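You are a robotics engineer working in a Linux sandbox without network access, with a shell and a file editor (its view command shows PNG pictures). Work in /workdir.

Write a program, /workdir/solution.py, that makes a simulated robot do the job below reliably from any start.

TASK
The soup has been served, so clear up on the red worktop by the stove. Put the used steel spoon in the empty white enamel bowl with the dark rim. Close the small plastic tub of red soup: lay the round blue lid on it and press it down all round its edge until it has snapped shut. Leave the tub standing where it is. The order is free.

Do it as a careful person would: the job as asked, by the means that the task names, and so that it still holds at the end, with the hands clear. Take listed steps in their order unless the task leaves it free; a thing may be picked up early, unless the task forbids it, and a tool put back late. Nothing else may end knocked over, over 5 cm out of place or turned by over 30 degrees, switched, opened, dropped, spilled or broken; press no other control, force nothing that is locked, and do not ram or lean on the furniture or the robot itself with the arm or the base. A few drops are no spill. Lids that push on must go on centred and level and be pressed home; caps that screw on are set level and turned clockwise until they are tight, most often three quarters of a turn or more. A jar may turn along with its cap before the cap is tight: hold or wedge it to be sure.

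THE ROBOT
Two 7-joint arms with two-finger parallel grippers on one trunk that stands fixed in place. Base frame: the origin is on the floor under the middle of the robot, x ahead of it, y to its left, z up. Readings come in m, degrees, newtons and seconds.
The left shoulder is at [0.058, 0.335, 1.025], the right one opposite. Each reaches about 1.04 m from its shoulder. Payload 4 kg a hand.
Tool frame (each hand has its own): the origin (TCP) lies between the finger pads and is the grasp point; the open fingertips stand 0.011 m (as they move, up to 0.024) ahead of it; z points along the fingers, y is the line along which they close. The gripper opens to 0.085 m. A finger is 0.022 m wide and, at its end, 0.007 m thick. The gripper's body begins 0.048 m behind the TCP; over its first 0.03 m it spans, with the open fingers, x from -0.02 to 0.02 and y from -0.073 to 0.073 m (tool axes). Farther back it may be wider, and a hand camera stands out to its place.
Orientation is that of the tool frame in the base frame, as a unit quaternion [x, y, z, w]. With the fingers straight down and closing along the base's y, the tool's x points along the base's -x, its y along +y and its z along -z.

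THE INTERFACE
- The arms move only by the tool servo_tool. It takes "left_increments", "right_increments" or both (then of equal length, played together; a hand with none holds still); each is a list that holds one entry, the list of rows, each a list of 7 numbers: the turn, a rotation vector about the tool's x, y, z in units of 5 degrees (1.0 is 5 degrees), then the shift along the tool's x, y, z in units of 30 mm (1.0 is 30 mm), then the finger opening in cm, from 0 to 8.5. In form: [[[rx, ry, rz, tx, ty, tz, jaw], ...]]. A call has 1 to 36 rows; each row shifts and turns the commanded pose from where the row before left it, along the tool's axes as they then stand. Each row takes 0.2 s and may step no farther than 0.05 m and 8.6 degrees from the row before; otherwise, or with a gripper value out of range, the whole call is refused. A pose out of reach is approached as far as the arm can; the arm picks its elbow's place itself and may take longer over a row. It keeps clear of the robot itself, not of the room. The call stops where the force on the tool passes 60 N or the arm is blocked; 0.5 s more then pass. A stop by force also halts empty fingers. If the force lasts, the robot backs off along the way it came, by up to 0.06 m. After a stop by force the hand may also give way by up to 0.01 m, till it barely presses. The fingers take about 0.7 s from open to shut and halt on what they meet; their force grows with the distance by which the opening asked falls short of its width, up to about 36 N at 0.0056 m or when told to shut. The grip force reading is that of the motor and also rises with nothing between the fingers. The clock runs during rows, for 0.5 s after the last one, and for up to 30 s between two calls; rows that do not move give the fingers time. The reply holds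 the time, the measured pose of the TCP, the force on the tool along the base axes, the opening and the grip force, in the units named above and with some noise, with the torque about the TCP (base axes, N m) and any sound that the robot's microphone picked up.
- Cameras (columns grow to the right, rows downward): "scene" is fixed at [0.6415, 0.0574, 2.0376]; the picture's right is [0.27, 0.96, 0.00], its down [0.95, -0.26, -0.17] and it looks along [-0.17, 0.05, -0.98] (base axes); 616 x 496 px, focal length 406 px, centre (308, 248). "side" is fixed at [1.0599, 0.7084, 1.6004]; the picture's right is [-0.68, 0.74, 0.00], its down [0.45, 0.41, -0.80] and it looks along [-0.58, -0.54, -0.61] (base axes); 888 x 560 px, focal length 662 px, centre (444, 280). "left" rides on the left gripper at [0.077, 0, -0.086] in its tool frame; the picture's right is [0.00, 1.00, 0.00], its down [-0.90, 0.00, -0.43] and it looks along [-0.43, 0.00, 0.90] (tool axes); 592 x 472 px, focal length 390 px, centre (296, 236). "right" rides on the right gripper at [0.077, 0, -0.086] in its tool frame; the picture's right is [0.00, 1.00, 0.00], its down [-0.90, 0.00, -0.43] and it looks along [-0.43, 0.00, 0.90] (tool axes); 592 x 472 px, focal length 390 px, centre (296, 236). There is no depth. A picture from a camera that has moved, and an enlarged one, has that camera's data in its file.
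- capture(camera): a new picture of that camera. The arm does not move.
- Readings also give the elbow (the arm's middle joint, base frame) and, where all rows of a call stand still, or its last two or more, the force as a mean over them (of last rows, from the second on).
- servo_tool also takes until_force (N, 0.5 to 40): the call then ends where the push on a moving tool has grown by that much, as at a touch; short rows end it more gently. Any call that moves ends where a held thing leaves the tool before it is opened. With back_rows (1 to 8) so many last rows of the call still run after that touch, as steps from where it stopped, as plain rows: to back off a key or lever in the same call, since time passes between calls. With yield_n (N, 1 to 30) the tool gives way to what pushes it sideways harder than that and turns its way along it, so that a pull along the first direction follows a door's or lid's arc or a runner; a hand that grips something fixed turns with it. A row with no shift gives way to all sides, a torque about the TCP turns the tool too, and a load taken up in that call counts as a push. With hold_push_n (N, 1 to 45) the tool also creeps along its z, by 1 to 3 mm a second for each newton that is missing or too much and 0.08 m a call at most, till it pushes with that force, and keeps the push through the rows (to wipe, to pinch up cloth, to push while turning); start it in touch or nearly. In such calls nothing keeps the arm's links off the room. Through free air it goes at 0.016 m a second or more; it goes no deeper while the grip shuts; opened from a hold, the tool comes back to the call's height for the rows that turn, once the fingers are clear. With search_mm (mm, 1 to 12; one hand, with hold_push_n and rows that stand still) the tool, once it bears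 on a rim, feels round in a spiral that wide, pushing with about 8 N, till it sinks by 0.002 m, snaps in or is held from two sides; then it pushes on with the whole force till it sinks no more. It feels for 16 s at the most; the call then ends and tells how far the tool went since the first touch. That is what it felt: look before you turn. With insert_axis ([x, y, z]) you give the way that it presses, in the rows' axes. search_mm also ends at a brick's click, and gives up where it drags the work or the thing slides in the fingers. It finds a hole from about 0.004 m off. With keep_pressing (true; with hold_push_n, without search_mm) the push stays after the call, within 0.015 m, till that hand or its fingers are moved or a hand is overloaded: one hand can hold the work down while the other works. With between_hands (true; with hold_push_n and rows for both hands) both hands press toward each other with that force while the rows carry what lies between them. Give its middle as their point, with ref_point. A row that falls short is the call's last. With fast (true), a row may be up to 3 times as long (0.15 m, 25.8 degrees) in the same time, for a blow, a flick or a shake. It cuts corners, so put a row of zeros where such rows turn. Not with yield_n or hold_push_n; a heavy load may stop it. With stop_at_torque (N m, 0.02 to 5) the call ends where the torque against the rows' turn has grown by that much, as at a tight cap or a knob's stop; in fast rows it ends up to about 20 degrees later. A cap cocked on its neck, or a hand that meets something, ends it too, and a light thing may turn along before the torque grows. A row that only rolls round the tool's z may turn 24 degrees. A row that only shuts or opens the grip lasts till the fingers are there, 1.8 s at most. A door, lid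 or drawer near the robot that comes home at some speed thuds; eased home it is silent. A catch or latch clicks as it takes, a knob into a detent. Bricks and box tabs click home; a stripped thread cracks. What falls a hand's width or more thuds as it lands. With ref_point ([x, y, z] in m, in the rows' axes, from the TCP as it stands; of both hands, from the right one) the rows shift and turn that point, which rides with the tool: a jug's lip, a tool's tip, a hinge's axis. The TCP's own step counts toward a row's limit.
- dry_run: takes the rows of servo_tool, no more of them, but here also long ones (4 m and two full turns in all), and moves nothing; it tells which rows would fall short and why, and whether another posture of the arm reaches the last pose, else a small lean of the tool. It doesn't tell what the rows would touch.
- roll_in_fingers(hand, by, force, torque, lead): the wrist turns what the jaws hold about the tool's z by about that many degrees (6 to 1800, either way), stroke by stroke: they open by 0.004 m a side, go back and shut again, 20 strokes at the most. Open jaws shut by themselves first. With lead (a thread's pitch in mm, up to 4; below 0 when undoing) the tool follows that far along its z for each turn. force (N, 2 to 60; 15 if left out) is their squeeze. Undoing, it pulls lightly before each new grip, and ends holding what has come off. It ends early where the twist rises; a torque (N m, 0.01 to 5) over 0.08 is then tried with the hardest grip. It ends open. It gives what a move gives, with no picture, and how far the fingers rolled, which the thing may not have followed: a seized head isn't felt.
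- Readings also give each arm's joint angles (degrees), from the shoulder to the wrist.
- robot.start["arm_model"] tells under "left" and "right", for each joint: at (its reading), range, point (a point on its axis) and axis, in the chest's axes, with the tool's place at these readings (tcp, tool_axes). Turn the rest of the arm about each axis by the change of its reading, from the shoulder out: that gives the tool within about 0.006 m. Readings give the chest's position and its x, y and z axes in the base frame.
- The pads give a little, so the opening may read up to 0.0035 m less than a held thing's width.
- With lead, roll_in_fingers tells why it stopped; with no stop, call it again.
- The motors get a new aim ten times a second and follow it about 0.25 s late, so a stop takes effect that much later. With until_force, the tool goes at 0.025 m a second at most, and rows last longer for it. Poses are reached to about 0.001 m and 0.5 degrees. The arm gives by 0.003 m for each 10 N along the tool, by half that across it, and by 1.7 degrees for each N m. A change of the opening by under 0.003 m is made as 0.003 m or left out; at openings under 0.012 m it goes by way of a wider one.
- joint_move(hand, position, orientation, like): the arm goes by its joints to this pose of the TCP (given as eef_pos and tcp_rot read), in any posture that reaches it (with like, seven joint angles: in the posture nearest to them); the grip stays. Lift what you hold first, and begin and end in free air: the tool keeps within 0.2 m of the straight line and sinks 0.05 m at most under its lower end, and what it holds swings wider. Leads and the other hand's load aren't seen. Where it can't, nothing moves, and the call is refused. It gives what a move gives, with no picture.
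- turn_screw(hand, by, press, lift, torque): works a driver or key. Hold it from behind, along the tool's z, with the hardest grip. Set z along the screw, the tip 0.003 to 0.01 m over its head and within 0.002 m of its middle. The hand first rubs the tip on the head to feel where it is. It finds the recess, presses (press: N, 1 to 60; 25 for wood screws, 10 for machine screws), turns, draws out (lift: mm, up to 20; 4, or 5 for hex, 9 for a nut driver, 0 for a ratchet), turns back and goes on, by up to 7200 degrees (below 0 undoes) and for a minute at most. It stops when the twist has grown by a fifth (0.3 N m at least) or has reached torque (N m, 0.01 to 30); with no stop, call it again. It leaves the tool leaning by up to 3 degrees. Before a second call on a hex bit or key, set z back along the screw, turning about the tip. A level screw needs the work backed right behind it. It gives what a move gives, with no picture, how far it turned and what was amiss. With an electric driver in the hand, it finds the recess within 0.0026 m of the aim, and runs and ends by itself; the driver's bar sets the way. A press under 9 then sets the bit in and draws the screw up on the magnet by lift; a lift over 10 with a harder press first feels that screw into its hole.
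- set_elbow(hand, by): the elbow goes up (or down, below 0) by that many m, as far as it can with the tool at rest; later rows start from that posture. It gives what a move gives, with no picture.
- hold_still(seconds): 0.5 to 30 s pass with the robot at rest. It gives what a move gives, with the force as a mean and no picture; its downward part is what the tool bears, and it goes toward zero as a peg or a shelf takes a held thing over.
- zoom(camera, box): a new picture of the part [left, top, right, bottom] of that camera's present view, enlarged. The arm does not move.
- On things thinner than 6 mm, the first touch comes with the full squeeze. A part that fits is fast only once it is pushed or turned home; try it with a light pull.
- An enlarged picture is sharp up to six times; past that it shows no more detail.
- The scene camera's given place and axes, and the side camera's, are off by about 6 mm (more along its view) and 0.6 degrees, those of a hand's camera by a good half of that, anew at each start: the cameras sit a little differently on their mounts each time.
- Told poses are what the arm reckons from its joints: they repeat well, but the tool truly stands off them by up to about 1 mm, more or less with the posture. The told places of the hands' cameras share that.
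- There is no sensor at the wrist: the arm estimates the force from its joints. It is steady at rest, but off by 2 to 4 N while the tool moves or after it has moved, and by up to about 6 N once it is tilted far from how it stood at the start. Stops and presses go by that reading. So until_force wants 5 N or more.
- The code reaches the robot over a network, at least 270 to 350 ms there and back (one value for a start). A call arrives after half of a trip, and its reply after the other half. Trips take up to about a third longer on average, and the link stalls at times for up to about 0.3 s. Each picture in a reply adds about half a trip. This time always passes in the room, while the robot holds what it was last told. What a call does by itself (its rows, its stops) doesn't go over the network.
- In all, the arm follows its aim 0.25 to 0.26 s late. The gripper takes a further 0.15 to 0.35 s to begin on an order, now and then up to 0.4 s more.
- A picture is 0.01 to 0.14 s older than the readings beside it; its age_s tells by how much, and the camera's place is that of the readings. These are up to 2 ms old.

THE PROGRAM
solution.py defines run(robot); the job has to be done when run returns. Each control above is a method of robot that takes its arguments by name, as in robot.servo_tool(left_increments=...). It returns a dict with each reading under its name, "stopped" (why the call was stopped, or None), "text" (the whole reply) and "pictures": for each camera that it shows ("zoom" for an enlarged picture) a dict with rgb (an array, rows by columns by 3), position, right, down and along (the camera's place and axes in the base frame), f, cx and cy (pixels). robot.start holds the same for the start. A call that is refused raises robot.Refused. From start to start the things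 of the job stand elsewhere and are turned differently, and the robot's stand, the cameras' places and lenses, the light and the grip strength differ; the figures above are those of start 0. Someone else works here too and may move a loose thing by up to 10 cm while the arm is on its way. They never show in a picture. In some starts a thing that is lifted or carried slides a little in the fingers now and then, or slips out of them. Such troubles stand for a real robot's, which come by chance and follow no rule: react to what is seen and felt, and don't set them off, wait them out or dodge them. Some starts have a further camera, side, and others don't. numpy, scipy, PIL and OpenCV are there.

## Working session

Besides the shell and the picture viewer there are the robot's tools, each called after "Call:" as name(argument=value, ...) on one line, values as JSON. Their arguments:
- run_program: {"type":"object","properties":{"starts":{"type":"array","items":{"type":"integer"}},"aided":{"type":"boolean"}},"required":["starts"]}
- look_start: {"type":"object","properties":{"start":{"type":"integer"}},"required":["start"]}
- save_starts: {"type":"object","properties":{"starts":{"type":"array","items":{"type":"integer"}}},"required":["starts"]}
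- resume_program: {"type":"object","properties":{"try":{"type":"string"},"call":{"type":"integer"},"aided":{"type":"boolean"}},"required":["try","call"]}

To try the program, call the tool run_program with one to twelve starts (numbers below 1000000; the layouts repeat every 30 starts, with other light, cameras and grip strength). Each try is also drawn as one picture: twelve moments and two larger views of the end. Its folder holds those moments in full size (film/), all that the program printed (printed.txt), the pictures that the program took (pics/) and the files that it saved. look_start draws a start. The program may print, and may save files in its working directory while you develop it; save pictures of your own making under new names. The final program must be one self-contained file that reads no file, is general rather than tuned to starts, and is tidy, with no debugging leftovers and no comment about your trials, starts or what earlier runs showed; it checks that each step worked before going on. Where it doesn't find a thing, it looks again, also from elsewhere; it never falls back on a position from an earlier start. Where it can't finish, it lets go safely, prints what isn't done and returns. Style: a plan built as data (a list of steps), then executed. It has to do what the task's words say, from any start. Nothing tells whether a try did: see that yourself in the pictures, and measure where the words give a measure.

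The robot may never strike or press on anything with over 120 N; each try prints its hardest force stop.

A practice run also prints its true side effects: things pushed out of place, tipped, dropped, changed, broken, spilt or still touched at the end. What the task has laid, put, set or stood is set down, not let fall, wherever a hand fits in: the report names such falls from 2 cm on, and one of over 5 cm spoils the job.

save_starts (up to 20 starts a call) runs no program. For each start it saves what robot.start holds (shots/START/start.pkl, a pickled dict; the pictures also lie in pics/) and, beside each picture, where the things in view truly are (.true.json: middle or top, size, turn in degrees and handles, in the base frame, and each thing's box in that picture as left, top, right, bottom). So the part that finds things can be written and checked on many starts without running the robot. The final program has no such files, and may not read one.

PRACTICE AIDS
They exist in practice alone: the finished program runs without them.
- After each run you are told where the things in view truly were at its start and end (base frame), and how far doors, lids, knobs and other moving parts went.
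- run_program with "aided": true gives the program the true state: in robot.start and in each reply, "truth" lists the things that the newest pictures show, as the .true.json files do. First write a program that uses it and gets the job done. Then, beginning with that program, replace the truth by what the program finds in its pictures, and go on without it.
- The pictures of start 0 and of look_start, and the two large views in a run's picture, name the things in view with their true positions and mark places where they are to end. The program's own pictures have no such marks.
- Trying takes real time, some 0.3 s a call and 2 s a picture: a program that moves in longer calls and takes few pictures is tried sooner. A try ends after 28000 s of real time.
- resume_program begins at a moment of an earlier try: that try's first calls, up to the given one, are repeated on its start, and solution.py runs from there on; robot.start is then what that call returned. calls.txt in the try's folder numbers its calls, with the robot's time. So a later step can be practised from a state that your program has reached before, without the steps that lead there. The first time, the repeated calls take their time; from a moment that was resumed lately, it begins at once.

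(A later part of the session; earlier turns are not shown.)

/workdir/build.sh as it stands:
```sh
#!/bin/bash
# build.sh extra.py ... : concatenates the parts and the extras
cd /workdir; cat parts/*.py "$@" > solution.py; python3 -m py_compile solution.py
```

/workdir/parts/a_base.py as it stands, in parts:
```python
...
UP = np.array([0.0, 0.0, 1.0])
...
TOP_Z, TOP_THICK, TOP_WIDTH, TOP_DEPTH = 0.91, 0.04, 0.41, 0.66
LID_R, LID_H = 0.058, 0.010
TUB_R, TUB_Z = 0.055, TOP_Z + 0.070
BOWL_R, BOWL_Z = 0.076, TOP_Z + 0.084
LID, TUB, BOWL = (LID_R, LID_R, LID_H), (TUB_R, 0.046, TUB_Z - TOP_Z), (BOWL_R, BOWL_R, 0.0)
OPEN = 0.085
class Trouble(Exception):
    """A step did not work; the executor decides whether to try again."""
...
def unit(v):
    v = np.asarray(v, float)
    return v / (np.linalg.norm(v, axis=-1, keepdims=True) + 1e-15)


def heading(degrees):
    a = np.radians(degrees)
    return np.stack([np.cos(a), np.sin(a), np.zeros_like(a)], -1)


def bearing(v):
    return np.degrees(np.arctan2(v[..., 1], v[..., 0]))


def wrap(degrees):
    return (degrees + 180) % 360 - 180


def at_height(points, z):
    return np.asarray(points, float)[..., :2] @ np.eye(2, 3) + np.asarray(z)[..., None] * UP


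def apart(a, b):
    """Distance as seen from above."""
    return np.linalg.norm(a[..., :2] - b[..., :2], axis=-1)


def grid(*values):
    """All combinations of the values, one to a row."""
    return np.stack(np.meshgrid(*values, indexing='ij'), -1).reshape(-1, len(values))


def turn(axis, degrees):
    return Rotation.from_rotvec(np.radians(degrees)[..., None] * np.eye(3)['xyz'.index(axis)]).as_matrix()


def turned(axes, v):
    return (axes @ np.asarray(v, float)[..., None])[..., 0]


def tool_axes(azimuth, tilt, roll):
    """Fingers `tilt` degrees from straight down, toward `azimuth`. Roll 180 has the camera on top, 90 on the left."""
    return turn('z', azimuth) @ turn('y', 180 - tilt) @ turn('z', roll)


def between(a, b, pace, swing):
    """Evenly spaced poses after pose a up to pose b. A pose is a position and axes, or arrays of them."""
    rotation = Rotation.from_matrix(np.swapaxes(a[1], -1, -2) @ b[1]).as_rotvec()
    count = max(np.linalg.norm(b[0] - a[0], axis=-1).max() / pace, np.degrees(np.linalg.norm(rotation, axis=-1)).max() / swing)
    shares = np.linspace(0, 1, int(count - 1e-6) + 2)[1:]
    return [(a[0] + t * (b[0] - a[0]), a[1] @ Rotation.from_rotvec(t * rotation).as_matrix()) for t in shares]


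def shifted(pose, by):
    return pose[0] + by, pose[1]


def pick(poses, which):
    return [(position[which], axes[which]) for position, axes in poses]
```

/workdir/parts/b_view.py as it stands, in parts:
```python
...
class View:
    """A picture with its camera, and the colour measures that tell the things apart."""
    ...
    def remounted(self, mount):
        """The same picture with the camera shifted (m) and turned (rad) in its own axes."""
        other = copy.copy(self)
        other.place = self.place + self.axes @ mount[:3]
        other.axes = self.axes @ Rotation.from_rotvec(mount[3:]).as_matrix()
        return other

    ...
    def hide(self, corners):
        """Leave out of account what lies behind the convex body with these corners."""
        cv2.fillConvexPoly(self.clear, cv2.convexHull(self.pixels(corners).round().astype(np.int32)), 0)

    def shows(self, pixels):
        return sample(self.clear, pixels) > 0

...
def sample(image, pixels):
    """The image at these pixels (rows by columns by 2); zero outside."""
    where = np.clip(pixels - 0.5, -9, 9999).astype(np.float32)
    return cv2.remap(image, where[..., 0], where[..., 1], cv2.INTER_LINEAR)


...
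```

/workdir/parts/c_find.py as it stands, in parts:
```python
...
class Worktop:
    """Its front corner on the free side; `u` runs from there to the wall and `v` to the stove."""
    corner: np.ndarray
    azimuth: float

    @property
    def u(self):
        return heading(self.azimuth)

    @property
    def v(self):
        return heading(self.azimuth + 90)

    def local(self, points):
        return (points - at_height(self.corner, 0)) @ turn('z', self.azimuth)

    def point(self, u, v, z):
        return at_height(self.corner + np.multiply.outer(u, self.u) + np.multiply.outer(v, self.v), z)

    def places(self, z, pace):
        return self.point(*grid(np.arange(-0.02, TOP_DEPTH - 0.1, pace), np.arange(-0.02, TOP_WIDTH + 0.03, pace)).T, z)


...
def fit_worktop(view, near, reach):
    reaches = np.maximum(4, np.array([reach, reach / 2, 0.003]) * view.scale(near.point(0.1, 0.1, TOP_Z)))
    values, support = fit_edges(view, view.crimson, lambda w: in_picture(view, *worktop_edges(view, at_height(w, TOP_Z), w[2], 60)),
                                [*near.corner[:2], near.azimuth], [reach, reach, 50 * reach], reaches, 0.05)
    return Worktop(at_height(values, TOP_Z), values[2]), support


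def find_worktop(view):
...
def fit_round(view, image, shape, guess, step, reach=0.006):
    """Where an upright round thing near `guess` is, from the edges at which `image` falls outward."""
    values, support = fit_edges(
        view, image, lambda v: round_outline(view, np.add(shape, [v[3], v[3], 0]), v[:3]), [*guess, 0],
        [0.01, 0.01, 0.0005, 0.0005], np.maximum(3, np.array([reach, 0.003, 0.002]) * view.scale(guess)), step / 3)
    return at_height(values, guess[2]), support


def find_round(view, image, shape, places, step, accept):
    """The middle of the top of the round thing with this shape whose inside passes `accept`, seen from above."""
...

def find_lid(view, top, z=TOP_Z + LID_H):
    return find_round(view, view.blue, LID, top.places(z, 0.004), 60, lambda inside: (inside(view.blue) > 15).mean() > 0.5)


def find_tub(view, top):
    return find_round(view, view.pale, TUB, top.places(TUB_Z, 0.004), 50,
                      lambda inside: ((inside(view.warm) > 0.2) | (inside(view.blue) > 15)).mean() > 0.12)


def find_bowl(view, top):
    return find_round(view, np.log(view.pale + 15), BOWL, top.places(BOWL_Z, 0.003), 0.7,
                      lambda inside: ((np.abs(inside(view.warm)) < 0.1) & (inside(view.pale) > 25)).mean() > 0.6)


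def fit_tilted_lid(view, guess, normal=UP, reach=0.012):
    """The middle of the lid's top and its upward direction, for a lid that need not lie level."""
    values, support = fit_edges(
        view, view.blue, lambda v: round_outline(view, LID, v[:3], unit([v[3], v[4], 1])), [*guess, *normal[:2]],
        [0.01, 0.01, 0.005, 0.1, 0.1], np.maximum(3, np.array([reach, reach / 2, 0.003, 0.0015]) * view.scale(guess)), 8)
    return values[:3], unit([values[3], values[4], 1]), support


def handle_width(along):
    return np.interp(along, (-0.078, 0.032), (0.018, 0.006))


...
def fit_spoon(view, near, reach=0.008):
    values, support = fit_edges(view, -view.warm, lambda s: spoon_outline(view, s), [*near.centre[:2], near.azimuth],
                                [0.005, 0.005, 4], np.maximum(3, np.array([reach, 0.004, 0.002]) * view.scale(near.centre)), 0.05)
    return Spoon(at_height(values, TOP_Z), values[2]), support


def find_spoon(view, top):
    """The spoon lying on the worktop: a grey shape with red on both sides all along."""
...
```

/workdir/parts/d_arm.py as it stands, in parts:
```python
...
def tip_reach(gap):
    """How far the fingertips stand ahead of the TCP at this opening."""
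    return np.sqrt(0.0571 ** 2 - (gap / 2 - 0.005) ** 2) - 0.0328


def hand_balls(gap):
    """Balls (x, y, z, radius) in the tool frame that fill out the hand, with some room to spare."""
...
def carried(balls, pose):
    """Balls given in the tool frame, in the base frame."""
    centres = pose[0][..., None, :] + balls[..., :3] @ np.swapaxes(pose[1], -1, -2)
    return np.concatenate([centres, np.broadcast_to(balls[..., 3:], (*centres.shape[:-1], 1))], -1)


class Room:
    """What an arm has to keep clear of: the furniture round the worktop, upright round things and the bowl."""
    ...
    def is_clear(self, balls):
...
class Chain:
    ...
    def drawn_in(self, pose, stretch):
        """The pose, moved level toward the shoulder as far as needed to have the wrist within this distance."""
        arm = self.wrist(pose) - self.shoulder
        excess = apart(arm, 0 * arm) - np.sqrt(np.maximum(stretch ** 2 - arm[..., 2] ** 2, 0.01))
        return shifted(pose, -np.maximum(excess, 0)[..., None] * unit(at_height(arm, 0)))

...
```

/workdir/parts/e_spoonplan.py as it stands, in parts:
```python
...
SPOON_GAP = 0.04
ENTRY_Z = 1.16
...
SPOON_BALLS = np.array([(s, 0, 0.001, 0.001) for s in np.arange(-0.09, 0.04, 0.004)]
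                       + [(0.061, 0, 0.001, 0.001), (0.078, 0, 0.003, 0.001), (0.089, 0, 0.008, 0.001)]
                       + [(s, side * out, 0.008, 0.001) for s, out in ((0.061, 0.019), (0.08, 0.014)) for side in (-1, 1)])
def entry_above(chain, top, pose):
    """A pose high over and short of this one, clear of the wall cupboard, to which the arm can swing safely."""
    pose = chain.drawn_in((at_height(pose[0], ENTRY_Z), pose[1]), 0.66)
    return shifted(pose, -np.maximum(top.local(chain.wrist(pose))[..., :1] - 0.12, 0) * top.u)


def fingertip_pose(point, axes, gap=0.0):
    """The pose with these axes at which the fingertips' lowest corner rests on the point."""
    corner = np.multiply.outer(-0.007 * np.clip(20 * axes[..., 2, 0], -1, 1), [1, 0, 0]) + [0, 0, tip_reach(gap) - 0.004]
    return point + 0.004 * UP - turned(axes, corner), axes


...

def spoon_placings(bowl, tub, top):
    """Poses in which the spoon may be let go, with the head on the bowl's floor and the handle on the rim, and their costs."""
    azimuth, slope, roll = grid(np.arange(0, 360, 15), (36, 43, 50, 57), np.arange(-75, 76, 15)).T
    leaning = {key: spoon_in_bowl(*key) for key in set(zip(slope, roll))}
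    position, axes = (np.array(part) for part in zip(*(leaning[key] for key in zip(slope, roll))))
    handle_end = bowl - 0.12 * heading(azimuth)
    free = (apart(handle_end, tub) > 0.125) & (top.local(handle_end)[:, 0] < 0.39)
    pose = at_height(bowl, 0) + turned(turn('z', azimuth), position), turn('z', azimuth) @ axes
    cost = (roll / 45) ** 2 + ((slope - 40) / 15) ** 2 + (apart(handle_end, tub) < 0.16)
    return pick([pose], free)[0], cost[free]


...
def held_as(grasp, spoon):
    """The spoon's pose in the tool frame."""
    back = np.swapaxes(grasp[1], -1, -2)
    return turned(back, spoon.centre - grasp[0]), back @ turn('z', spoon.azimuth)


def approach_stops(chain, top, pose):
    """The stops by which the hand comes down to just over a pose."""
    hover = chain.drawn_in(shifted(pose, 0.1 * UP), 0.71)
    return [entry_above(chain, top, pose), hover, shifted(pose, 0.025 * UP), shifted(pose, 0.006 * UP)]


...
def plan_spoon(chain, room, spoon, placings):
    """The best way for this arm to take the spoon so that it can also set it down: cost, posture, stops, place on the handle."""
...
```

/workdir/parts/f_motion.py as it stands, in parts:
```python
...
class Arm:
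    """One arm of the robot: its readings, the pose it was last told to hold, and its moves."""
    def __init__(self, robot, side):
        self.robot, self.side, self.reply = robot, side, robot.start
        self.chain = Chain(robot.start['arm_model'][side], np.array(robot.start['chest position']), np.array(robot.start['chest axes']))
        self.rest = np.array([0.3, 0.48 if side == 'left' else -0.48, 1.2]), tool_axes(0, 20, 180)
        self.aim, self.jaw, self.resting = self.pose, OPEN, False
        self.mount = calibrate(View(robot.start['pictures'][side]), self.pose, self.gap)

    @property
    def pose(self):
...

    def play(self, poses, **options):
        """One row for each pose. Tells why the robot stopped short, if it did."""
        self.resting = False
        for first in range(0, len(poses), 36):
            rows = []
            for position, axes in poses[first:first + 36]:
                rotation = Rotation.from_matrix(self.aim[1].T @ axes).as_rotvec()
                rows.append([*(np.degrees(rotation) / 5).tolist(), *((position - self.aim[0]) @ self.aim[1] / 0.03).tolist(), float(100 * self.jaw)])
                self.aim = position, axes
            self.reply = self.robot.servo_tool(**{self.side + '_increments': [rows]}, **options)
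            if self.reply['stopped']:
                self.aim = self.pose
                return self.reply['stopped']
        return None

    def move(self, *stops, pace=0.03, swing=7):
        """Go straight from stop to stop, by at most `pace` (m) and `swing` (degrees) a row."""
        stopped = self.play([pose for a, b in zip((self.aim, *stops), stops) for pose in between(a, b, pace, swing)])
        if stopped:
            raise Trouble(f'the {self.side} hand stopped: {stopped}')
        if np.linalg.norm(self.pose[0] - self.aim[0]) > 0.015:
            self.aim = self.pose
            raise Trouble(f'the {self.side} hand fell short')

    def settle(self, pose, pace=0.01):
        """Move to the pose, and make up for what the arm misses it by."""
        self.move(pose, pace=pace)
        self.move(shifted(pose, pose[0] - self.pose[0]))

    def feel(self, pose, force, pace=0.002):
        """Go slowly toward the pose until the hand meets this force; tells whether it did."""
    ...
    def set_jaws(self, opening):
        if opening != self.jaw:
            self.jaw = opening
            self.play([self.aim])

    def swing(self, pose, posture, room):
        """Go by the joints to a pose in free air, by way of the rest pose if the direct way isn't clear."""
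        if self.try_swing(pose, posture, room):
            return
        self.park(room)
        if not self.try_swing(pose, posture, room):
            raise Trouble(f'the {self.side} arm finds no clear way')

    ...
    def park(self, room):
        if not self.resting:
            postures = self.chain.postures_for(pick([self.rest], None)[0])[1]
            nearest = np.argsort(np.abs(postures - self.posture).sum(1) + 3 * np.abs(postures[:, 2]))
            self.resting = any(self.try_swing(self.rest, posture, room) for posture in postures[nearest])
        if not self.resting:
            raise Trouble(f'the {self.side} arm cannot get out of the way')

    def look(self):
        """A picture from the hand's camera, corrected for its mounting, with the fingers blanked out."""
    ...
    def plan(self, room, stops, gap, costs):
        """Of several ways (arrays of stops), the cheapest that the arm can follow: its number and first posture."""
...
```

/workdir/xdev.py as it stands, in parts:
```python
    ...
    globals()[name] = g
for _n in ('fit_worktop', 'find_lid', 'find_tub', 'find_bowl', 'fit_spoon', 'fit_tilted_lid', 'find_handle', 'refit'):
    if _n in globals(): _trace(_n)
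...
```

```bash
cd /workdir; cat >> parts/c_find.py <<'E'


def find_handle(view, bowl):
    """The end of the handle of a spoon that leans in the bowl: a strip unlike both its sides, running out over the rim."""
    crossing, skew, slope = grid(np.arange(0, 360, 2), np.arange(-30, 31, 6), (35, 42)).T
    beyond = np.linspace(-0.06, 0.036, 25)
    way = turned(turn('z', crossing + skew) @ turn('y', -slope), [1, 0, 0])
    middle = (bowl + 0.002 * UP + BOWL_R * heading(crossing))[:, None] + beyond[:, None] * way[:, None]
    aside = (handle_width(-0.047 - beyond) / 2 + 0.003)[:, None] * heading(crossing + skew + 90)[:, None]
    image = cv2.GaussianBlur(np.log(view.pale + 15), (0, 0), 0.6)
    pixels = [view.pixels(middle + side * aside) for side in (-1, 0, 1)]
    left, strip, right = (sample(image, p) for p in pixels)
    unlike = np.maximum(strip - np.maximum(left, right), np.minimum(left, right) - strip)
    unlike = np.clip(unlike / 0.2, -0.5, 1) * view.shows(pixels[0]) * view.shows(pixels[2])
    scores = unlike.mean(1)
    find_handle.score = scores.max()
    return middle[scores.argmax(), -1] if scores.max() > 0.55 else None
E
python3 - <<'E'
def sub(f,a,b):
    s=open(f).read(); assert s.count(a)==1,(f,a,s.count(a)); open(f,'w').write(s.replace(a,b))
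f='/workdir/parts/f_motion.py'
sub(f,'''        self.aim, self.jaw, self.resting = self.pose, OPEN, False
''','''        self.aim, self.jaw, self.resting = self.pose, OPEN, False
        self.trail = []  # the poses through which a held thing has come
        self.heard = ''
''')
sub(f,'''    def play(self, poses, **options):''','''    @property
    def holds(self):
        return self.jaw == 0 and self.gap > 0.004

    def play(self, poses, **options):''')
sub(f,'''            if self.reply['stopped']:
                self.aim = self.pose
                return self.reply['stopped']''','''            self.heard += ''.join(line for line in self.reply['text'].splitlines() if line.startswith('heard'))
            if self.reply['stopped']:
                self.aim = self.pose
                return self.reply['stopped']''')
sub(f,'''        stopped = self.play([pose for a, b in zip((self.aim, *stops), stops) for pose in between(a, b, pace, swing)])
''','''        if self.holds:
            self.trail.append(self.aim)
        stopped = self.play([pose for a, b in zip((self.aim, *stops), stops) for pose in between(a, b, pace, swing)])
''')
sub(f,'''            self.jaw = opening
''','''            self.jaw, self.trail = opening, []
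''')
sub(f,'''    def swing(self''','''    def withdraw(self, top):
        """Back off along the fingers, then rise into free air."""
        if self.aim[0][2] < ENTRY_Z - 0.03:
            self.move(shifted(self.aim, -0.03 * self.aim[1][:, 2]), pace=0.008)
            self.move(self.chain.drawn_in(shifted(self.aim, max(1.06 - self.aim[0][2], 0) * UP), 0.71), entry_above(self.chain, top, self.aim))

    def swing(self''')
E
cat > parts/g_job.py <<'E'


# ---------------------------------------------------------------- what is known of the scene

@dataclass
class Scene:
    """Round things are given by the middle of their top. `spoon` lies on the worktop; `handle` stands out of the bowl."""
    top: Worktop = None
    bowl: np.ndarray = None
    tub: np.ndarray = None
    lid: np.ndarray = None
    spoon: Spoon = None
    handle: np.ndarray = None

    @property
    def complete(self):
        return not (self.bowl is None or self.tub is None or self.lid is None or (self.spoon is None and self.handle is None))

    @property
    def covered(self):
        return self.lid is not None and self.tub is not None and self.lid[2] > TUB_Z - 0.01 and apart(self.lid, self.tub) < 0.04

    def note(self, view):
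        """Fill in what is still missing from this picture."""
        if self.bowl is None:
            self.bowl = find_bowl(view, self.top)
        if self.spoon is None and self.handle is None:
            self.spoon = find_spoon(view, self.top)
            if self.spoon is None and self.bowl is not None:
                self.handle = find_handle(view, self.bowl)
        if self.lid is None:
            self.lid = find_lid(view, self.top)
        if self.tub is None and self.lid is not None and self.lid[2] > TUB_Z - 0.01:
            self.tub = find_tub_under(view, self.lid)
        if self.tub is None:
            self.tub = find_tub(view, self.top)

    def room(self, *without):
        shapes = {'tub': TUB, 'lid': LID, 'handle': (0.025, 0.025, 0.01)}
        posts = [(getattr(self, name), shape) for name, shape in shapes.items() if name not in without and getattr(self, name) is not None]
        return Room(self.top, posts, self.bowl, 0.4 if self.tub is None else max(0.4, self.top.local(self.tub)[0] + 0.075))


class Job:
    def __init__(self, robot):
        self.robot, self.scene = robot, Scene()
        self.arms = {side: Arm(robot, side) for side in ('left', 'right')}
        self.arm = None  # the one at work
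        self.way = None  # what one step has planned for the next
        self.shut = False

    def take(self, side):
        """Make this arm the one at work, with the other out of its way."""
        self.arms['right' if side == 'left' else 'left'].park(self.scene.room())
        self.arm = self.arms[side]
        return self.arm


# Places to look from: the arm, the camera's u, v and height, and the hand's azimuth (from u) and tilt.
VANTAGES = [('left', -0.03, 0.2, 1.41, 0, 44), ('left', 0.1, 0.27, 1.3, 0, 50), ('left', -0.1, 0.2, 1.3, 0, 42),
            ('right', 0.12, -0.1, 1.33, 70, 55)]


def locate_worktop(job):
    for _ in range(2):
        for camera in ('scene', 'side', 'right', 'left'):
            if camera in job.robot.start['pictures']:
                top = find_worktop(View(job.robot.capture(camera=camera)['pictures'][camera]))
                if top:
                    return top
        for arm in job.arms.values():
            arm.park(job.scene.room())
    raise Trouble('the worktop is not to be seen')


def look_from(job, side, u, v, z, azimuth, tilt):
    arm, top, room = job.take(side), job.scene.top, job.scene.room()
    axes = tool_axes(top.azimuth + azimuth, tilt, 180)
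    pose = top.point(u, v, z) - axes @ [0.077, 0, -0.086], axes
    arm.swing(pose, arm.plan(room, pick([pose, pose], None), OPEN, np.zeros(1))[1], room)
    arm.set_jaws(OPEN)
    return arm.look()


def survey(job):
    """Find everything anew, looking from one place after another while something is missing."""
    job.scene.top = job.scene.top or locate_worktop(job)
    scene = Scene(job.scene.top)
    for vantage in VANTAGES:
        try:
            view = look_from(job, *vantage)
        except Trouble as trouble:
            print(f'Cannot look from there: {trouble}.')
            continue
        top, support = fit_worktop(view, scene.top, 0.03)
        if support > 0.6 and scene.top is job.scene.top:
            scene.top = top
        scene.note(view)
        if scene.complete:
            break
    job.scene = scene
E
cat > parts/h_spoon.py <<'E'


# ---------------------------------------------------------------- the spoon

def look_at_spoon(job):
    """The spoon as seen from close by; it has to be about where it was."""
    known = job.scene.spoon
    spoon, support = fit_spoon(job.arm.look(), known)
    if support < 0.2 or apart(spoon.centre, known.centre) > 0.01 or abs(wrap(spoon.azimuth - known.azimuth)) > 5:
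        raise Trouble('the spoon is no longer where it was')
    job.scene.spoon = spoon
    return spoon


def touch_down(arm, pose, press):
    """Feel down to what the fingertips meet at this pose, and aim `press` (m) deeper."""
    if not arm.feel(shifted(pose, -0.012 * UP), 5) or arm.pose[0][2] > pose[0][2] + 0.006:
        raise Trouble('the fingertips did not touch down where expected')
    arm.move(shifted(arm.aim, -press * UP))


def drag_spoon(job):
    """Slide the spoon toward the robot under a fingertip."""
    spoon, top, room, arm = job.scene.spoon, job.scene.top, job.scene.room(), job.take('left')
    u, v, twist, along, azimuth, tilt = grid((0.05, 0.08), (0.24, 0.2, 0.28), (0, -30, 30), (-0.03, -0.06), (-45, -15, 15), (20, 35, 50)).T
    start = fingertip_pose(spoon.point(along) + 0.0025 * UP, tool_axes(azimuth, tilt, 180))
    held, axes = held_as(start, spoon), turn('z', twist) @ start[1]
    end = top.point(u, v, TOP_Z) - turned(axes, held[0]), axes
    stops = approach_stops(arm.chain, top, start) + [shifted(end, 0.006 * UP), shifted(end, 0.03 * UP)]
    load = carried(SPOON_BALLS[::3] + [0, 0, 0.008, 0.006], held)
    free = np.all([room.is_clear(carried(load, pose)) for pose in between(start, end, 0.01, 5)], 0)
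    cost = 30 * (u + np.abs(v - 0.24)) + np.abs(wrap(spoon.azimuth + twist - 180)) / 90 + np.abs(twist) / 180 + tilt / 50 - 10 * along
    best, posture = arm.plan(room, stops, 0.0, np.where(free, cost, np.inf))
    stops, (start, end) = pick(stops, best), pick([start, end], best)
    arm.set_jaws(0.0)
    arm.swing(stops[0], posture, room)
    arm.move(stops[1])
    look_at_spoon(job)
    arm.move(stops[2])
    touch_down(arm, start, 0.004)
    arm.move(shifted(end, (arm.aim[0] - start[0]) * UP), pace=0.006, swing=3)
    arm.move(stops[-1], pace=0.008)
    arm.withdraw(top)


def choose_spoon_grasp(job):
    """Choose the arm and grasp with which the spoon can also be set down; drag the spoon nearer if there is none."""
    for most in (3.5, 6, np.inf):
        scene = job.scene
        if scene.spoon is None or scene.bowl is None:
            raise Trouble('the spoon or the bowl is not to be seen')
        placings = spoon_placings(scene)
        ways = {side: plan_spoon(arm.chain, scene.room(), scene.spoon, placings) for side, arm in job.arms.items()}
        cost, side = min((way[0] if way else np.inf, side) for side, way in ways.items())
        if cost < most:
            job.take(side)
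            job.way = ways[side][1:]
            return
        drag_spoon(job)
        survey(job)
    raise Trouble('neither arm can take the spoon to the bowl')


def pick_up_spoon(job):
    arm, (posture, stops, along, carry), azimuth = job.arm, job.way, job.scene.spoon.azimuth
    arm.set_jaws(SPOON_GAP)
    arm.swing(stops[0], posture, job.scene.room())
    arm.move(stops[1])
    spoon = look_at_spoon(job)
    grasp = fingertip_pose(spoon.point(along), turn('z', spoon.azimuth - azimuth) @ stops[1][1])
    arm.move(shifted(grasp, 0.025 * UP), pace=0.015)
    arm.settle(shifted(grasp, 0.012 * UP))
    look_at_spoon(job)
    touch_down(arm, grasp, 0.003)
    arm.set_jaws(0.0)
    if abs(arm.gap - handle_width(along)) > 0.003:
        arm.set_jaws(SPOON_GAP)
        raise Trouble('the fingers missed the spoon')
    arm.move(shifted(grasp, 0.015 * UP), pace=0.008)
    arm.move(carry[1], pace=0.02)


def set_spoon_in_bowl(job):
    arm, (*_, over, near, release) = job.arm, job.way[-1]
    arm.move(over, pace=0.02, swing=5)
    job.robot.capture(camera='scene')
    arm.trail.append(over)
    if arm.feel(near, 6, pace=0.005):
        raise Trouble('the spoon met something over the bowl')
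    arm.feel(release, 6)
    job.robot.capture(camera='scene')
    arm.set_jaws(arm.gap + 0.016)
    arm.withdraw(job.scene.top)
E
python3 - <<'E'
def sub(f,a,b):
    s=open(f).read(); assert s.count(a)==1,(f,a,s.count(a)); open(f,'w').write(s.replace(a,b))
f='/workdir/parts/e_spoonplan.py'
sub(f,'def spoon_placings(bowl, tub, top):','def spoon_placings(scene):')
sub(f,'''    handle_end = bowl - 0.12 * heading(azimuth)
    free = (apart(handle_end, tub) > 0.125) & (top.local(handle_end)[:, 0] < 0.39)
    pose = at_height(bowl, 0) + turned(turn('z', azimuth), position), turn('z', azimuth) @ axes
    cost = (roll / 45) ** 2 + ((slope - 40) / 15) ** 2 + (apart(handle_end, tub) < 0.16)
''','''    handle_end = scene.bowl - 0.12 * heading(azimuth)
    from_tub = np.inf if scene.tub is None else apart(handle_end, scene.tub)
    free = (from_tub > 0.125) & (scene.top.local(handle_end)[:, 0] < 0.39)
    pose = at_height(scene.bowl, 0) + turned(turn('z', azimuth), position), turn('z', azimuth) @ axes
    cost = (roll / 45) ** 2 + ((slope - 40) / 15) ** 2 + (from_tub < 0.16)
''')
f='/workdir/parts/c_find.py'
sub(f,'''def find_lid(view, top, z=TOP_Z + LID_H):
    return find_round(view, view.blue, LID, top.places(z, 0.004), 60, lambda inside: (inside(view.blue) > 15).mean() > 0.5)


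def find_tub(view, top):
    return find_round(view, view.pale, TUB, top.places(TUB_Z, 0.004), 50,
                      lambda inside: ((inside(view.warm) > 0.2) | (inside(view.blue) > 15)).mean() > 0.12)
''','''def find_tub(view, top):
    return find_round(view, view.pale, TUB, top.places(TUB_Z, 0.004), 50, lambda inside: (inside(view.warm) > 0.2).mean() > 0.12)


def find_tub_under(view, lid):
    """The tub from its foot and flanks, for a lid that lies on it or is held over it."""
    ring = 1.04 * LID_R * heading(np.arange(0, 360, 15))
    rest = view.remounted(np.zeros(6))
    rest.clear = view.clear.copy()
    rest.hide(lid + np.r_[ring + 0.003 * UP, ring - LID_H * UP])
    tub, support = fit_round(rest, view.pale, TUB, at_height(lid, TUB_Z), 50, 0.02)
    return tub if support > 0.3 else None
''')
sub(f,'''def handle_width(along):''','''def find_lid(view, top):
    """The lid, lying level on the worktop or else at any height and tilt."""
    lid = find_round(view, view.blue, LID, top.places(TOP_Z + LID_H, 0.004), 60, lambda inside: (inside(view.blue) > 15).mean() > 0.5)
    guesses = [] if lid is None else [lid]
    places = top.places(TUB_Z + LID_H / 2, 0.004)
    disc = places[:, None] + np.concatenate([r * LID_R * heading(np.arange(0, 360, 30)) for r in (0.4, 0.9)])
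    blueness = np.clip(sample(view.blue, view.pixels(disc)), 0, 30).mean(1)
    if blueness.max() > 15:
        guesses.append(places[blueness > 0.95 * blueness.max()].mean(0))
    fits = [fit_tilted_lid(view, guess) for guess in guesses]
    centre, _, support = max(fits, key=lambda fit: fit[2], default=(None, None, 0))
    if support < 0.6:
        return None
    return lid if lid is not None and centre[2] < lid[2] + 0.015 else centre


def handle_width(along):''')
E
cat > parts/i_lid.py <<'E'


# ---------------------------------------------------------------- the lid

PUSH_GAP, PINCH_GAP = 0.045, 0.035
LID_INSIDE = 0.024  # how far inside the free edge the lid's middle is left for taking it
PINCH_DEPTH = 0.015  # how far the fingertips reach in over its rim
CARRY_Z = 1.015


def pushing_pose(lid, way, axes, gap, low):
    """Poses at which the fingers, reaching down to `low`, just touch a lid from behind so as to push it `way`."""
    half = gap / 2
    points = grid((-0.011, 0, 0.011), (-half - 0.007, -half, half, half + 0.007), tip_reach(gap) - np.arange(0, 0.03, 0.001))
    points = points @ np.swapaxes(axes, -1, -2)
    height = low - points[..., 2].min(-1)
    touches = points[..., 2] + height[..., None] <= lid[..., 2:]
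    across = np.cross(UP, way)
    middle = (turned(points, across) * touches).sum(-1, keepdims=True) / touches.sum(-1, keepdims=True)
    chord = np.sqrt(np.maximum(LID_R ** 2 - (turned(points, across) - middle) ** 2, 0))
    behind = np.where(touches, chord + turned(points, way), 0).max(-1, keepdims=True)
    return at_height(lid - behind * way - middle * across, height), axes


def edge_on(tip, azimuth, tilt=90):
    """The pose of a hand on its side, with the middle between its shut fingertips at `tip`."""
    axes = tool_axes(azimuth, tilt + 0 * azimuth, 90)
    return tip - tip_reach(0) * axes[..., 2], axes


def look_at_lid(job, most=0.008):
    """The lid on the worktop as seen from close by, and the worktop's edge with it; both have to be about where they were."""
    scene, view = job.scene, job.arm.look()
    lid, support = fit_round(view, view.blue, LID, scene.lid, 60, most)
    if support < 0.35 or apart(lid, scene.lid) > most:
        raise Trouble('the lid is no longer where it was')
    top, support = fit_worktop(view, scene.top, 0.008)
    if support > 0.3 and abs(top.local(lid) - scene.top.local(lid))[1] < 0.006:
        scene.top = top
    scene.lid = lid


def slide_lid(job):
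    """Push the lid with two fingers to the free edge, or, where the tub is in the way, first to the front."""
    scene, top, room, arm = job.scene, job.scene.top, job.scene.room('lid'), job.take('right')
    goals = np.r_[grid(np.arange(0.05, 0.33, 0.01), [LID_INSIDE]), grid((0.07, 0.11), (0.08, 0.14, 0.2))]
    which, tilt, roll = grid(np.arange(len(goals)), (20, 30, 8, -15), (180, 0)).T
    u, v = goals[which].T
    goal, low = top.point(u, v, TOP_Z + LID_H), TOP_Z + 0.003
    lid = at_height(scene.lid, TOP_Z + LID_H)
    way = unit(goal - lid)
    axes = tool_axes(bearing(-way), tilt, roll)
    start, end = (pushing_pose(centre, way, axes, PUSH_GAP, low) for centre in (lid - 0.012 * way, goal))
    stops = approach_stops(arm.chain, top, start) + [start, end, shifted(end, 0.03 * UP - 0.008 * way)]
    path = lid + np.linspace(0, 1, 20)[:, None, None] * (goal - lid)
    free = (apart(goal, scene.tub) > 0.125) & (apart(goal, lid) > np.where(v > LID_INSIDE, 0.03, 0.004))
    for thing, distance in ((scene.tub, 0.112), (scene.bowl, 0.13)):
        if thing is not None:
            free &= apart(path, thing).min(0) > min(distance, apart(lid, thing) - 0.001)
    cost = (20 * apart(goal, lid) + np.abs(tilt - 20) / 20 + 0.3 * (roll == 0) + 6 * (v > LID_INSIDE)
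            + 60 * np.maximum(0.15 - apart(goal, scene.tub), 0) + 60 * np.maximum(0.07 - u, 0))
    best, posture = arm.plan(room, stops, PUSH_GAP, np.where(free, cost, np.inf))
    stops, way, axes = pick(stops, best), way[best], axes[best]
    arm.set_jaws(PUSH_GAP)
    arm.swing(stops[0], posture, room)
    arm.move(stops[1])
    look_at_lid(job)
    goal = scene.top.point(*top.local(goal[best]))
    start, end = (pushing_pose(centre, way, axes, PUSH_GAP, low) for centre in (scene.lid - 0.012 * way, goal))
    arm.move(shifted(start, 0.025 * UP), pace=0.015)
    look_at_lid(job)
    if arm.feel(start, 6, pace=0.003) or arm.feel(end, 10, pace=0.005):
        raise Trouble('the fingers met something while pushing the lid')
    arm.move(shifted(end, -0.008 * way), pace=0.004)
    arm.move(shifted(end, 0.03 * UP - 0.008 * way), arm.chain.drawn_in(shifted(end, 0.1 * UP), 0.71), pace=0.015)
    scene.lid = goal
    look_at_lid(job, 0.02)
    arm.withdraw(top)


def pinch_stops(lid, azimuth):
    """From where the hand looks at the lid, down beside the worktop, and in over the lid's rim."""
    pinch = edge_on(lid - (LID_R - PINCH_DEPTH) * heading(azimuth) - LID_H / 2 * UP, azimuth)
    return [shifted(pinch, 0.085 * UP - 0.05 * heading(azimuth)), shifted(pinch, -0.035 * heading(azimuth)), pinch]


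def lift_stops(pinch, inward):
    """Off the worktop and, as soon as the lower finger allows, in over it."""
    rise = CARRY_Z - TOP_Z - LID_H / 2
    return [shifted(pinch, 0.02 * UP), shifted(pinch, 0.04 * UP + 0.5 * inward), shifted(pinch, 0.075 * UP + inward), shifted(pinch, rise * UP + inward)]


def laying_stops(tub, azimuth):
    """Over the tub; with the lid on its rim and the lower finger just outside it; that finger lowered; and drawn back."""
    return [edge_on(at_height(tub - radius * heading(azimuth), z + 0 * azimuth), azimuth, tilt)
            for radius, z, tilt in ((LID_R + 0.01, CARRY_Z, 92), (LID_R, TUB_Z + 0.007, 92), (LID_R, TUB_Z - 0.003, 87), (0.085, TUB_Z - 0.003, 87))]


def plan_lid(job):
    """The azimuths at which the hand takes the lid and lays it on, how far inward it lifts it, and the first stop and posture."""
    scene, arm = job.scene, job.arms['right']
    take, lay, inward = grid(np.arange(-20, 46, 5), np.arange(-20, 46, 5), (0.05, 0.025, 0)).T
    cost = (np.abs(take - 10) + np.abs(lay - 10) + np.abs(take - lay)) / 30 - 40 * inward
    take, lay, inward = take + scene.top.azimuth + 90, lay + scene.top.azimuth + 90, np.outer(inward, scene.top.v)
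    free = (apart(scene.lid + inward, scene.tub) > 0.122) & (scene.bowl is None or apart(scene.lid + inward, scene.bowl) > 0.145)
    stops = pinch_stops(scene.lid, take)
    stops = [entry_above(arm.chain, scene.top, stops[0]), *stops]
    room = scene.room('lid', 'tub')
    free &= room.is_clear(carried(hand_balls(PINCH_GAP) + [0, 0, 0, 0.002], stops[-1]))
    stops += lift_stops(stops[-1], inward) + laying_stops(scene.tub, lay)
    best, posture = arm.plan(room, stops, 0.026, np.where(free, cost, np.inf))
    return take[best], lay[best], inward[best], pick(stops, best)[0], posture


def bring_lid_to_edge(job):
    scene = job.scene
    if scene.lid is None or scene.tub is None:
        raise Trouble('the lid or the tub is not to be seen')
    for _ in range(3):
        if scene.top.local(scene.lid)[1] < LID_INSIDE + 0.008 and apart(scene.lid, scene.tub) > 0.122:
            job.way = plan_lid(job)
            return
        slide_lid(job)
    raise Trouble('the lid does not get to the edge')


def pick_up_lid(job):
    scene, arm, (azimuth, _, inward, entry, posture) = job.scene, job.take('right'), job.way
    arm.swing(entry, posture, scene.room())
    arm.set_jaws(PINCH_GAP)
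    arm.move(pinch_stops(scene.lid, azimuth)[0])
    look_at_lid(job)
    _, level, pinch = pinch_stops(scene.lid, azimuth)
    arm.settle(level, pace=0.015)
    if arm.feel(shifted(pinch, arm.aim[0] - level[0]), 6, pace=0.004):
        raise Trouble('the fingers met something on the way to the lid')
    arm.set_jaws(0.0)
    if abs(arm.gap - LID_H) > 0.002:
        arm.set_jaws(PINCH_GAP)
        raise Trouble('the fingers missed the lid')
    for stop in lift_stops(pinch, inward):
        arm.move(stop, pace=0.012)


def lay_lid(job):
    """Lay the lid on the rim, short of the middle by the finger under it, and push it on till it drops into place."""
    scene, arm, azimuth = job.scene, job.arm, job.way[1]
    ahead, across = heading(azimuth), heading(azimuth + 90)
    arm.move(laying_stops(scene.tub, azimuth)[0], pace=0.015, swing=4)
    view = arm.look()
    lid, normal, held = fit_tilted_lid(view, arm.pose[0] + arm.pose[1][:, 2] * (tip_reach(0) + LID_R - PINCH_DEPTH) + 0.003 * UP)
    tub, stands = fit_round(view, view.pale, TUB, scene.tub, 50, 0.01)
    print('LAY', lid, normal, held, tub, stands, (lid - arm.pose[0]) @ arm.pose[1])
    if stands < 0.3 or apart(tub, scene.tub) > 0.01:
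        raise Trouble('the tub is no longer where it was')
    if held < 0.3:
        raise Trouble('the lid is not to be seen in the hand')
    _, down, lowered, back = laying_stops(tub - across * ((lid - arm.pose[0]) @ across), azimuth)
    arm.settle(shifted(down, 0.02 * UP))
    drift = arm.aim[0] - down[0] - 0.02 * UP
    arm.feel(shifted(down, drift), 6)
    arm.look()
    arm.set_jaws(0.014)
    arm.move(shifted(lowered, drift), pace=0.002, swing=1)
    arm.set_jaws(0.026)
    arm.move(shifted(back, drift), pace=0.004)
    arm.set_jaws(0.0)
    arm.look()
    back = laying_stops(tub, azimuth)[-1]
    arm.move(shifted(back, drift + (0.085 - LID_R - 0.007) * ahead), pace=0.003)
    arm.move(shifted(back, drift + (0.085 - LID_R + 0.002) * ahead), pace=0.001)
    arm.look()
    arm.withdraw(scene.top)


def plan_pressing(job, points, gap):
    """A way for the right hand to come down on all these points of the lid in turn: its axes, first stops and posture."""
    scene, arm = job.scene, job.take('right')
    azimuth, tilt = grid(np.arange(-30, 76, 15), (15, 25, 35, 45)).T
    axes = tool_axes(azimuth, tilt, 180)
    stops = approach_stops(arm.chain, scene.top, fingertip_pose(scene.lid, axes, gap))[:3]
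    stops += [fingertip_pose(point + 0.004 * UP, axes, gap) for point in points]
    best, posture = arm.plan(scene.room(), stops, gap, np.abs(tilt - 20) / 15 + np.abs(azimuth - 15) / 60)
    return pick(stops, best)[:3], posture


def snap_lid(job):
    scene = job.scene
    stops, posture = plan_pressing(job, [scene.lid + 0.005 * UP], OPEN)
    arm = job.arm
    arm.set_jaws(OPEN)
    arm.swing(stops[0], posture, scene.room())
    for stop in stops[:2]:
        arm.move(stop)
        view = arm.look()
        lid, normal, support = fit_tilted_lid(view, scene.lid)
        print('SEAT', lid, normal, support, find_tub_under(view, lid))
    scene.lid = at_height(lid, TUB_Z + 0.005)
    press = fingertip_pose(scene.lid, stops[0][1], OPEN)
    arm.move(shifted(press, 0.015 * UP))
    arm.feel(shifted(press, -0.05 * UP), 32)
    arm.move(shifted(press, 0.02 * UP), pace=0.005)
    if 'snap' not in arm.heard:
        raise Trouble('the lid did not snap shut')


def press_round_edge(job):
    scene, arm = job.scene, job.arm
    axes = arm.aim[1]
    arm.move(fingertip_pose(scene.lid + 0.02 * UP, axes))
    arm.set_jaws(0.0)
    for point in scene.lid + 0.044 * heading(np.arange(0, 360, 45)):
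        press = fingertip_pose(point, axes)
        arm.move(shifted(press, 0.008 * UP), pace=0.015)
        arm.feel(shifted(press, -0.03 * UP), 12, pace=0.003)
        arm.move(shifted(press, 0.008 * UP), pace=0.006)
    job.shut = True
    arm.withdraw(scene.top)
E
cat > parts/j_plan.py <<'E'


# ---------------------------------------------------------------- the plan

@dataclass
class Goal:
    name: str
    steps: list
    done: callable
    ready: callable = lambda job: True
    tries: int = 6


PLAN = [
    Goal('put the spoon in the bowl', [choose_spoon_grasp, pick_up_spoon, set_spoon_in_bowl],
         done=lambda job: job.scene.handle is not None),
    Goal('lay the lid on the tub', [bring_lid_to_edge, pick_up_lid, lay_lid],
         done=lambda job: job.scene.covered),
    Goal('press the lid shut all round', [snap_lid, press_round_edge],
         done=lambda job: job.scene.covered and job.shut, ready=lambda job: job.scene.covered),
]


def recover(job):
    """Take what is held back to where it came from, let go, and get the hand up into free air."""
    arm = job.arm
    try:
        if arm and arm.holds and arm.trail:
            origin, *stops = arm.trail
            if stops:
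                arm.move(*stops[::-1], pace=0.012, swing=4)
            arm.feel(origin, 5)
            arm.set_jaws(arm.gap + 0.02)
    except Trouble as trouble:
        print(f'While putting it back: {trouble}.')
    try:
        if arm:
            arm.withdraw(job.scene.top)
    except Trouble as trouble:
        print(f'While withdrawing: {trouble}.')


def run(robot):
    job = Job(robot)
    tries = {goal.name: goal.tries for goal in PLAN}
    while True:
        try:
            survey(job)
        except Trouble as trouble:
            print(f'Cannot go on: {trouble}.')
            break
        goal = next((goal for goal in PLAN if tries[goal.name] and goal.ready(job) and not goal.done(job)), None)
        if goal is None:
            break
        tries[goal.name] -= 1
        print(f'Now: {goal.name}.')
        try:
            for step in goal.steps:
                step(job)
        except (Trouble, robot.Refused) as trouble:
            print(f'That did not work: {trouble}.')
            recover(job)
    for goal in PLAN:
        print(f'{"Done" if goal.done(job) else "NOT DONE"}: {goal.name}.')
E
sed -i "s/'find_handle', 'refit'/'find_handle', 'find_tub_under', 'plan_lid'/" xdev.py
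sed -i 's/    find_handle.score = scores.max()/    print("    handle score", scores.max())/' parts/c_find.py
./build.sh xdev.py && echo ok
```

```text
ok
```

Call:
run_program(starts=[3,4], aided=true)

```text
start 3: the program ran to its end; ended at 230 s after 95 calls; force stops 0; side effects: none; picture: runs/023_start3/film.png
truly, at the start (base frame, m): spoon middle [0.603, 0.026, 0.914], turned 38.0 degrees; enamel bowl middle [0.841, -0.03, 0.953], turned 46.0 degrees; soup tub middle [0.757, -0.193, 0.945], turned 17.0 degrees; soup tub lid middle [0.636, -0.099, 0.915], turned -135.0 degrees
truly, at the end (base frame, m): spoon middle [0.881, -0.067, 0.979], turned 135.0 degrees; enamel bowl middle [0.841, -0.03, 0.953], turned 46.0 degrees; soup tub middle [0.757, -0.193, 0.945], turned 17.0 degrees; soup tub lid middle [0.636, -0.099, 0.915], turned -135.0 degrees
truly, parts that move: stove-side top drawer slides from 0 (shut) to 410 (open) mm: 0 at the start, 0 to 0 on the way, 0 at the end; stove-side second drawer slides from 0 (shut) to 410 (open) mm: 0 at the start, 0 to 0 on the way, 0 at the end; front right burner knob turns from 0 (shut) to 170 (open) degrees: 0 at the start, 0 to 0 on the way, 0 at the end
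[ 0.7593 -0.1914  0.98  ]
Now: lay the lid on the tub.
  #85 joint_move l t=209 [0.2995, 0.4795, 1.2003] F [-0.8, -0.5, 3.7] gap 0.0853 [-46 -15   2  94 -15  87  47]
  #86 joint_move r t=213 [0.6153, -0.08, 1.1598] F [-1.1, 1.8, 0.2] gap 0.0454 [ 13  29 -17  51   3  81  15]
  #87 servo_tool r t=215 [0.6918, -0.051, 1.0372] F [-0.7, 1.7, 1.6] gap 0.0454 [ 14  42 -15  51   5  69  16]
  #88 capture right spoon [0.881, -0.067, 0.979] y135.0 t49 [0.908, 1.05]; bowl [0.841, -0.03, 0.953] y46.0 t0 [0.91, 0.995]; tub [0.757, -0.193, 0.945] y17.0 t0 [0.91, 0.98]; lid [0.636, -0.099, 0.915] y-135.0 t0 [0.91, 0.92]
    fit_worktop -> (Worktop(corner=array([ 0.4676, -0.0507,  0.91  ]), azimuth=np.float64(-44.945125798786435)), 0.381)
  #89 servo_tool r t=218 [0.6905, -0.0519, 0.9622] F [-0.1, 1.6, 0.9] gap 0.0454 [ 14  44 -15  62   5  56  17]
  #90 capture right spoon [0.881, -0.067, 0.979] y135.0 t49 [0.908, 1.05]; bowl [0.841, -0.03, 0.953] y46.0 t0 [0.91, 0.995]; tub [0.757, -0.193, 0.945] y17.0 t0 [0.91, 0.98]; lid [0.636, -0.099, 0.915] y-135.0 t0 [0.91, 0.92]
That did not work: the lid is no longer where it was.
  #91 servo_tool r t=220 [0.683, -0.0583, 0.9899] F [0.4, 2.0, 0.5] gap 0.0454 [ 13  42 -15  61   5  60  17]
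  #92 servo_tool r t=223 [0.6153, -0.0826, 1.1598] F [-0.3, 2.0, 0.0] gap 0.0454 [ 13  29 -16  51   3  81  16]
  #93 joint_move r t=226 [0.2992, -0.4804, 1.2004] F [1.1, 2.3, 1.2] gap 0.0454 [ 15 -23  35  95   6  85  20]
  #94 joint_move l t=229 [0.5905, 0.1087, 1.2948] F [-3.6, -1.1, 2.5] gap 0.0853 [ -3  12 -18  64 -19  67  33]
  #95 capture left spoon [0.881, -0.067, 0.979] y135.0 t49 [0.908, 1.05]; bowl [0.841, -0.03, 0.953] y46.0 t0 [0.91, 0.995]; tub [0.757, -0.193, 0.945] y17.0 t0 [0.91, 0.98]; lid [0.636, -0.099, 0.915] y-135.0 t0 [0.91, 0.92]
    fit_worktop -> (Worktop(corner=array([ 0.4675, -0.0509,  0.91  ]), azimuth=np.float64(-44.93285370478768)), 0.990)
    find_bowl -> [ 0.8447 -0.0306  0.994 ]
    fit_spoon -> (Spoon(centre=array([ 1.047 , -0.1892,  0.91  ]), azimuth=np.float64(136.20888206127083)), 0.255)
    handle score 0.93196225
    find_handle -> [ 0.921  -0.0994  1.0201]
    fit_tilted_lid -> ([ 0.6383 -0.0977  0.9215], [-0.0055 -0.031   0.9995], 1.000)
    fit_tilted_lid -> ([ 0.6365 -0.0908  0.9405], [ 0.0118 -0.1386  0.9903], 0.611)
    find_lid -> [ 0.6385 -0.098   0.92  ]
    find_tub -> [ 0.7591 -0.1915  0.98  ]
Done: put the spoon in the bowl.
NOT DONE: lay the lid on the tub.
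NOT DONE: press the lid shut all round.

start 4: the program ran to its end; ended at 164 s after 47 calls; force stops 0; side effects: none; picture: runs/023_start4/film.png
truly, at the start (base frame, m): spoon middle [0.667, 0.145, 0.914], turned -80.0 degrees; enamel bowl middle [0.809, 0.016, 0.953], turned -45.0 degrees; soup tub middle [0.638, -0.147, 0.945], turned 50.0 degrees; soup tub lid middle [0.549, -0.011, 0.915], turned -135.0 degrees
truly, at the end (base frame, m): spoon middle [0.728, 0.157, 0.914], turned -65.0 degrees; enamel bowl middle [0.809, 0.016, 0.953], turned -45.0 degrees; soup tub middle [0.638, -0.147, 0.945], turned 50.0 degrees; soup tub lid middle [0.549, -0.011, 0.915], turned -135.0 degrees
truly, parts that move: stove-side top drawer slides from 0 (shut) to 410 (open) mm: 0 at the start, 0 to 0 on the way, 0 at the end; stove-side second drawer slides from 0 (shut) to 410 (open) mm: 0 at the start, 0 to 0 on the way, 0 at the end
imuth=np.float64(294.93636417379656)), 0.804)
    fit_tilted_lid -> ([ 0.5477 -0.0109  0.9213], [-0.027  -0.0256  0.9993], 1.000)
    fit_tilted_lid -> ([ 0.5463 -0.0055  0.9384], [-0.0108 -0.1356  0.9907], 0.789)
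    find_lid -> [ 0.5481 -0.011   0.92  ]
    find_tub -> [ 0.6368 -0.1458  0.98  ]
Now: lay the lid on the tub.
  #42 joint_move l t=147 [0.3, 0.4805, 1.1998] F [0.9, 2.3, 1.0] gap 0.0853 [-46 -15   2  94 -14  87  47]
That did not work: the right arm finds no clear way.
  #43 joint_move l t=152 [0.518, 0.179, 1.2946] F [0.6, -0.3, -4.2] gap 0.0853 [  4   0   5  77 -32  72  47]
  #44 capture left spoon [0.728, 0.157, 0.914] y-65.0 t0 [0.91, 0.919]; bowl [0.809, 0.016, 0.953] y-45.0 t0 [0.91, 0.995]; tub [0.638, -0.147, 0.945] y50.0 t0 [0.91, 0.98]; lid [0.549, -0.011, 0.915] y-135.0 t0 [0.91, 0.92]
    fit_worktop -> (Worktop(corner=array([0.3943, 0.0201, 0.91  ]), azimuth=np.float64(-45.178967874354214)), 0.849)
    find_bowl -> [0.8108 0.0145 0.994 ]
    fit_spoon -> (Spoon(centre=array([0.7278, 0.156 , 0.91  ]), azimuth=np.float64(295.03574047776345)), 0.821)
    fit_tilted_lid -> ([ 0.5477 -0.0102  0.9228], [-0.0186 -0.0319  0.9993], 1.000)
    fit_tilted_lid -> ([ 0.5463 -0.005   0.9394], [-0.0226 -0.1401  0.9899], 0.678)
    find_lid -> [ 0.5482 -0.0108  0.92  ]
    find_tub -> [ 0.6368 -0.1455  0.98  ]
Now: lay the lid on the tub.
  #45 joint_move l t=158 [0.2997, 0.4806, 1.1998] F [2.2, 1.0, -0.5] gap 0.0853 [-46 -15   2  94 -14  87  47]
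That did not work: the right arm finds no clear way.
  #46 joint_move l t=163 [0.5181, 0.1793, 1.2947] F [-0.2, 0.2, -1.8] gap 0.0853 [  8   0   9  77 -32  72  47]
  #47 capture left spoon [0.728, 0.157, 0.914] y-65.0 t0 [0.91, 0.919]; bowl [0.809, 0.016, 0.953] y-45.0 t0 [0.91, 0.995]; tub [0.638, -0.147, 0.945] y50.0 t0 [0.91, 0.98]; lid [0.549, -0.011, 0.915] y-135.0 t0 [0.91, 0.92]
    fit_worktop -> (Worktop(corner=array([0.3947, 0.0198, 0.91  ]), azimuth=np.float64(-45.05978870798605)), 0.841)
    find_bowl -> [0.8109 0.0144 0.994 ]
    fit_spoon -> (Spoon(centre=array([0.7277, 0.1568, 0.91  ]), azimuth=np.float64(295.01370647518473)), 0.714)
    fit_tilted_lid -> ([ 0.548  -0.0106  0.9217], [-0.0302 -0.0295  0.9991], 1.000)
    fit_tilted_lid -> ([ 0.546  -0.0048  0.94  ], [-0.0224 -0.1438  0.9893], 0.744)
    find_lid -> [ 0.5484 -0.0109  0.92  ]
    find_tub -> [ 0.637  -0.1453  0.98  ]
NOT DONE: put the spoon in the bowl.
NOT DONE: lay the lid on the tub.
NOT DONE: press the lid shut all round.
```

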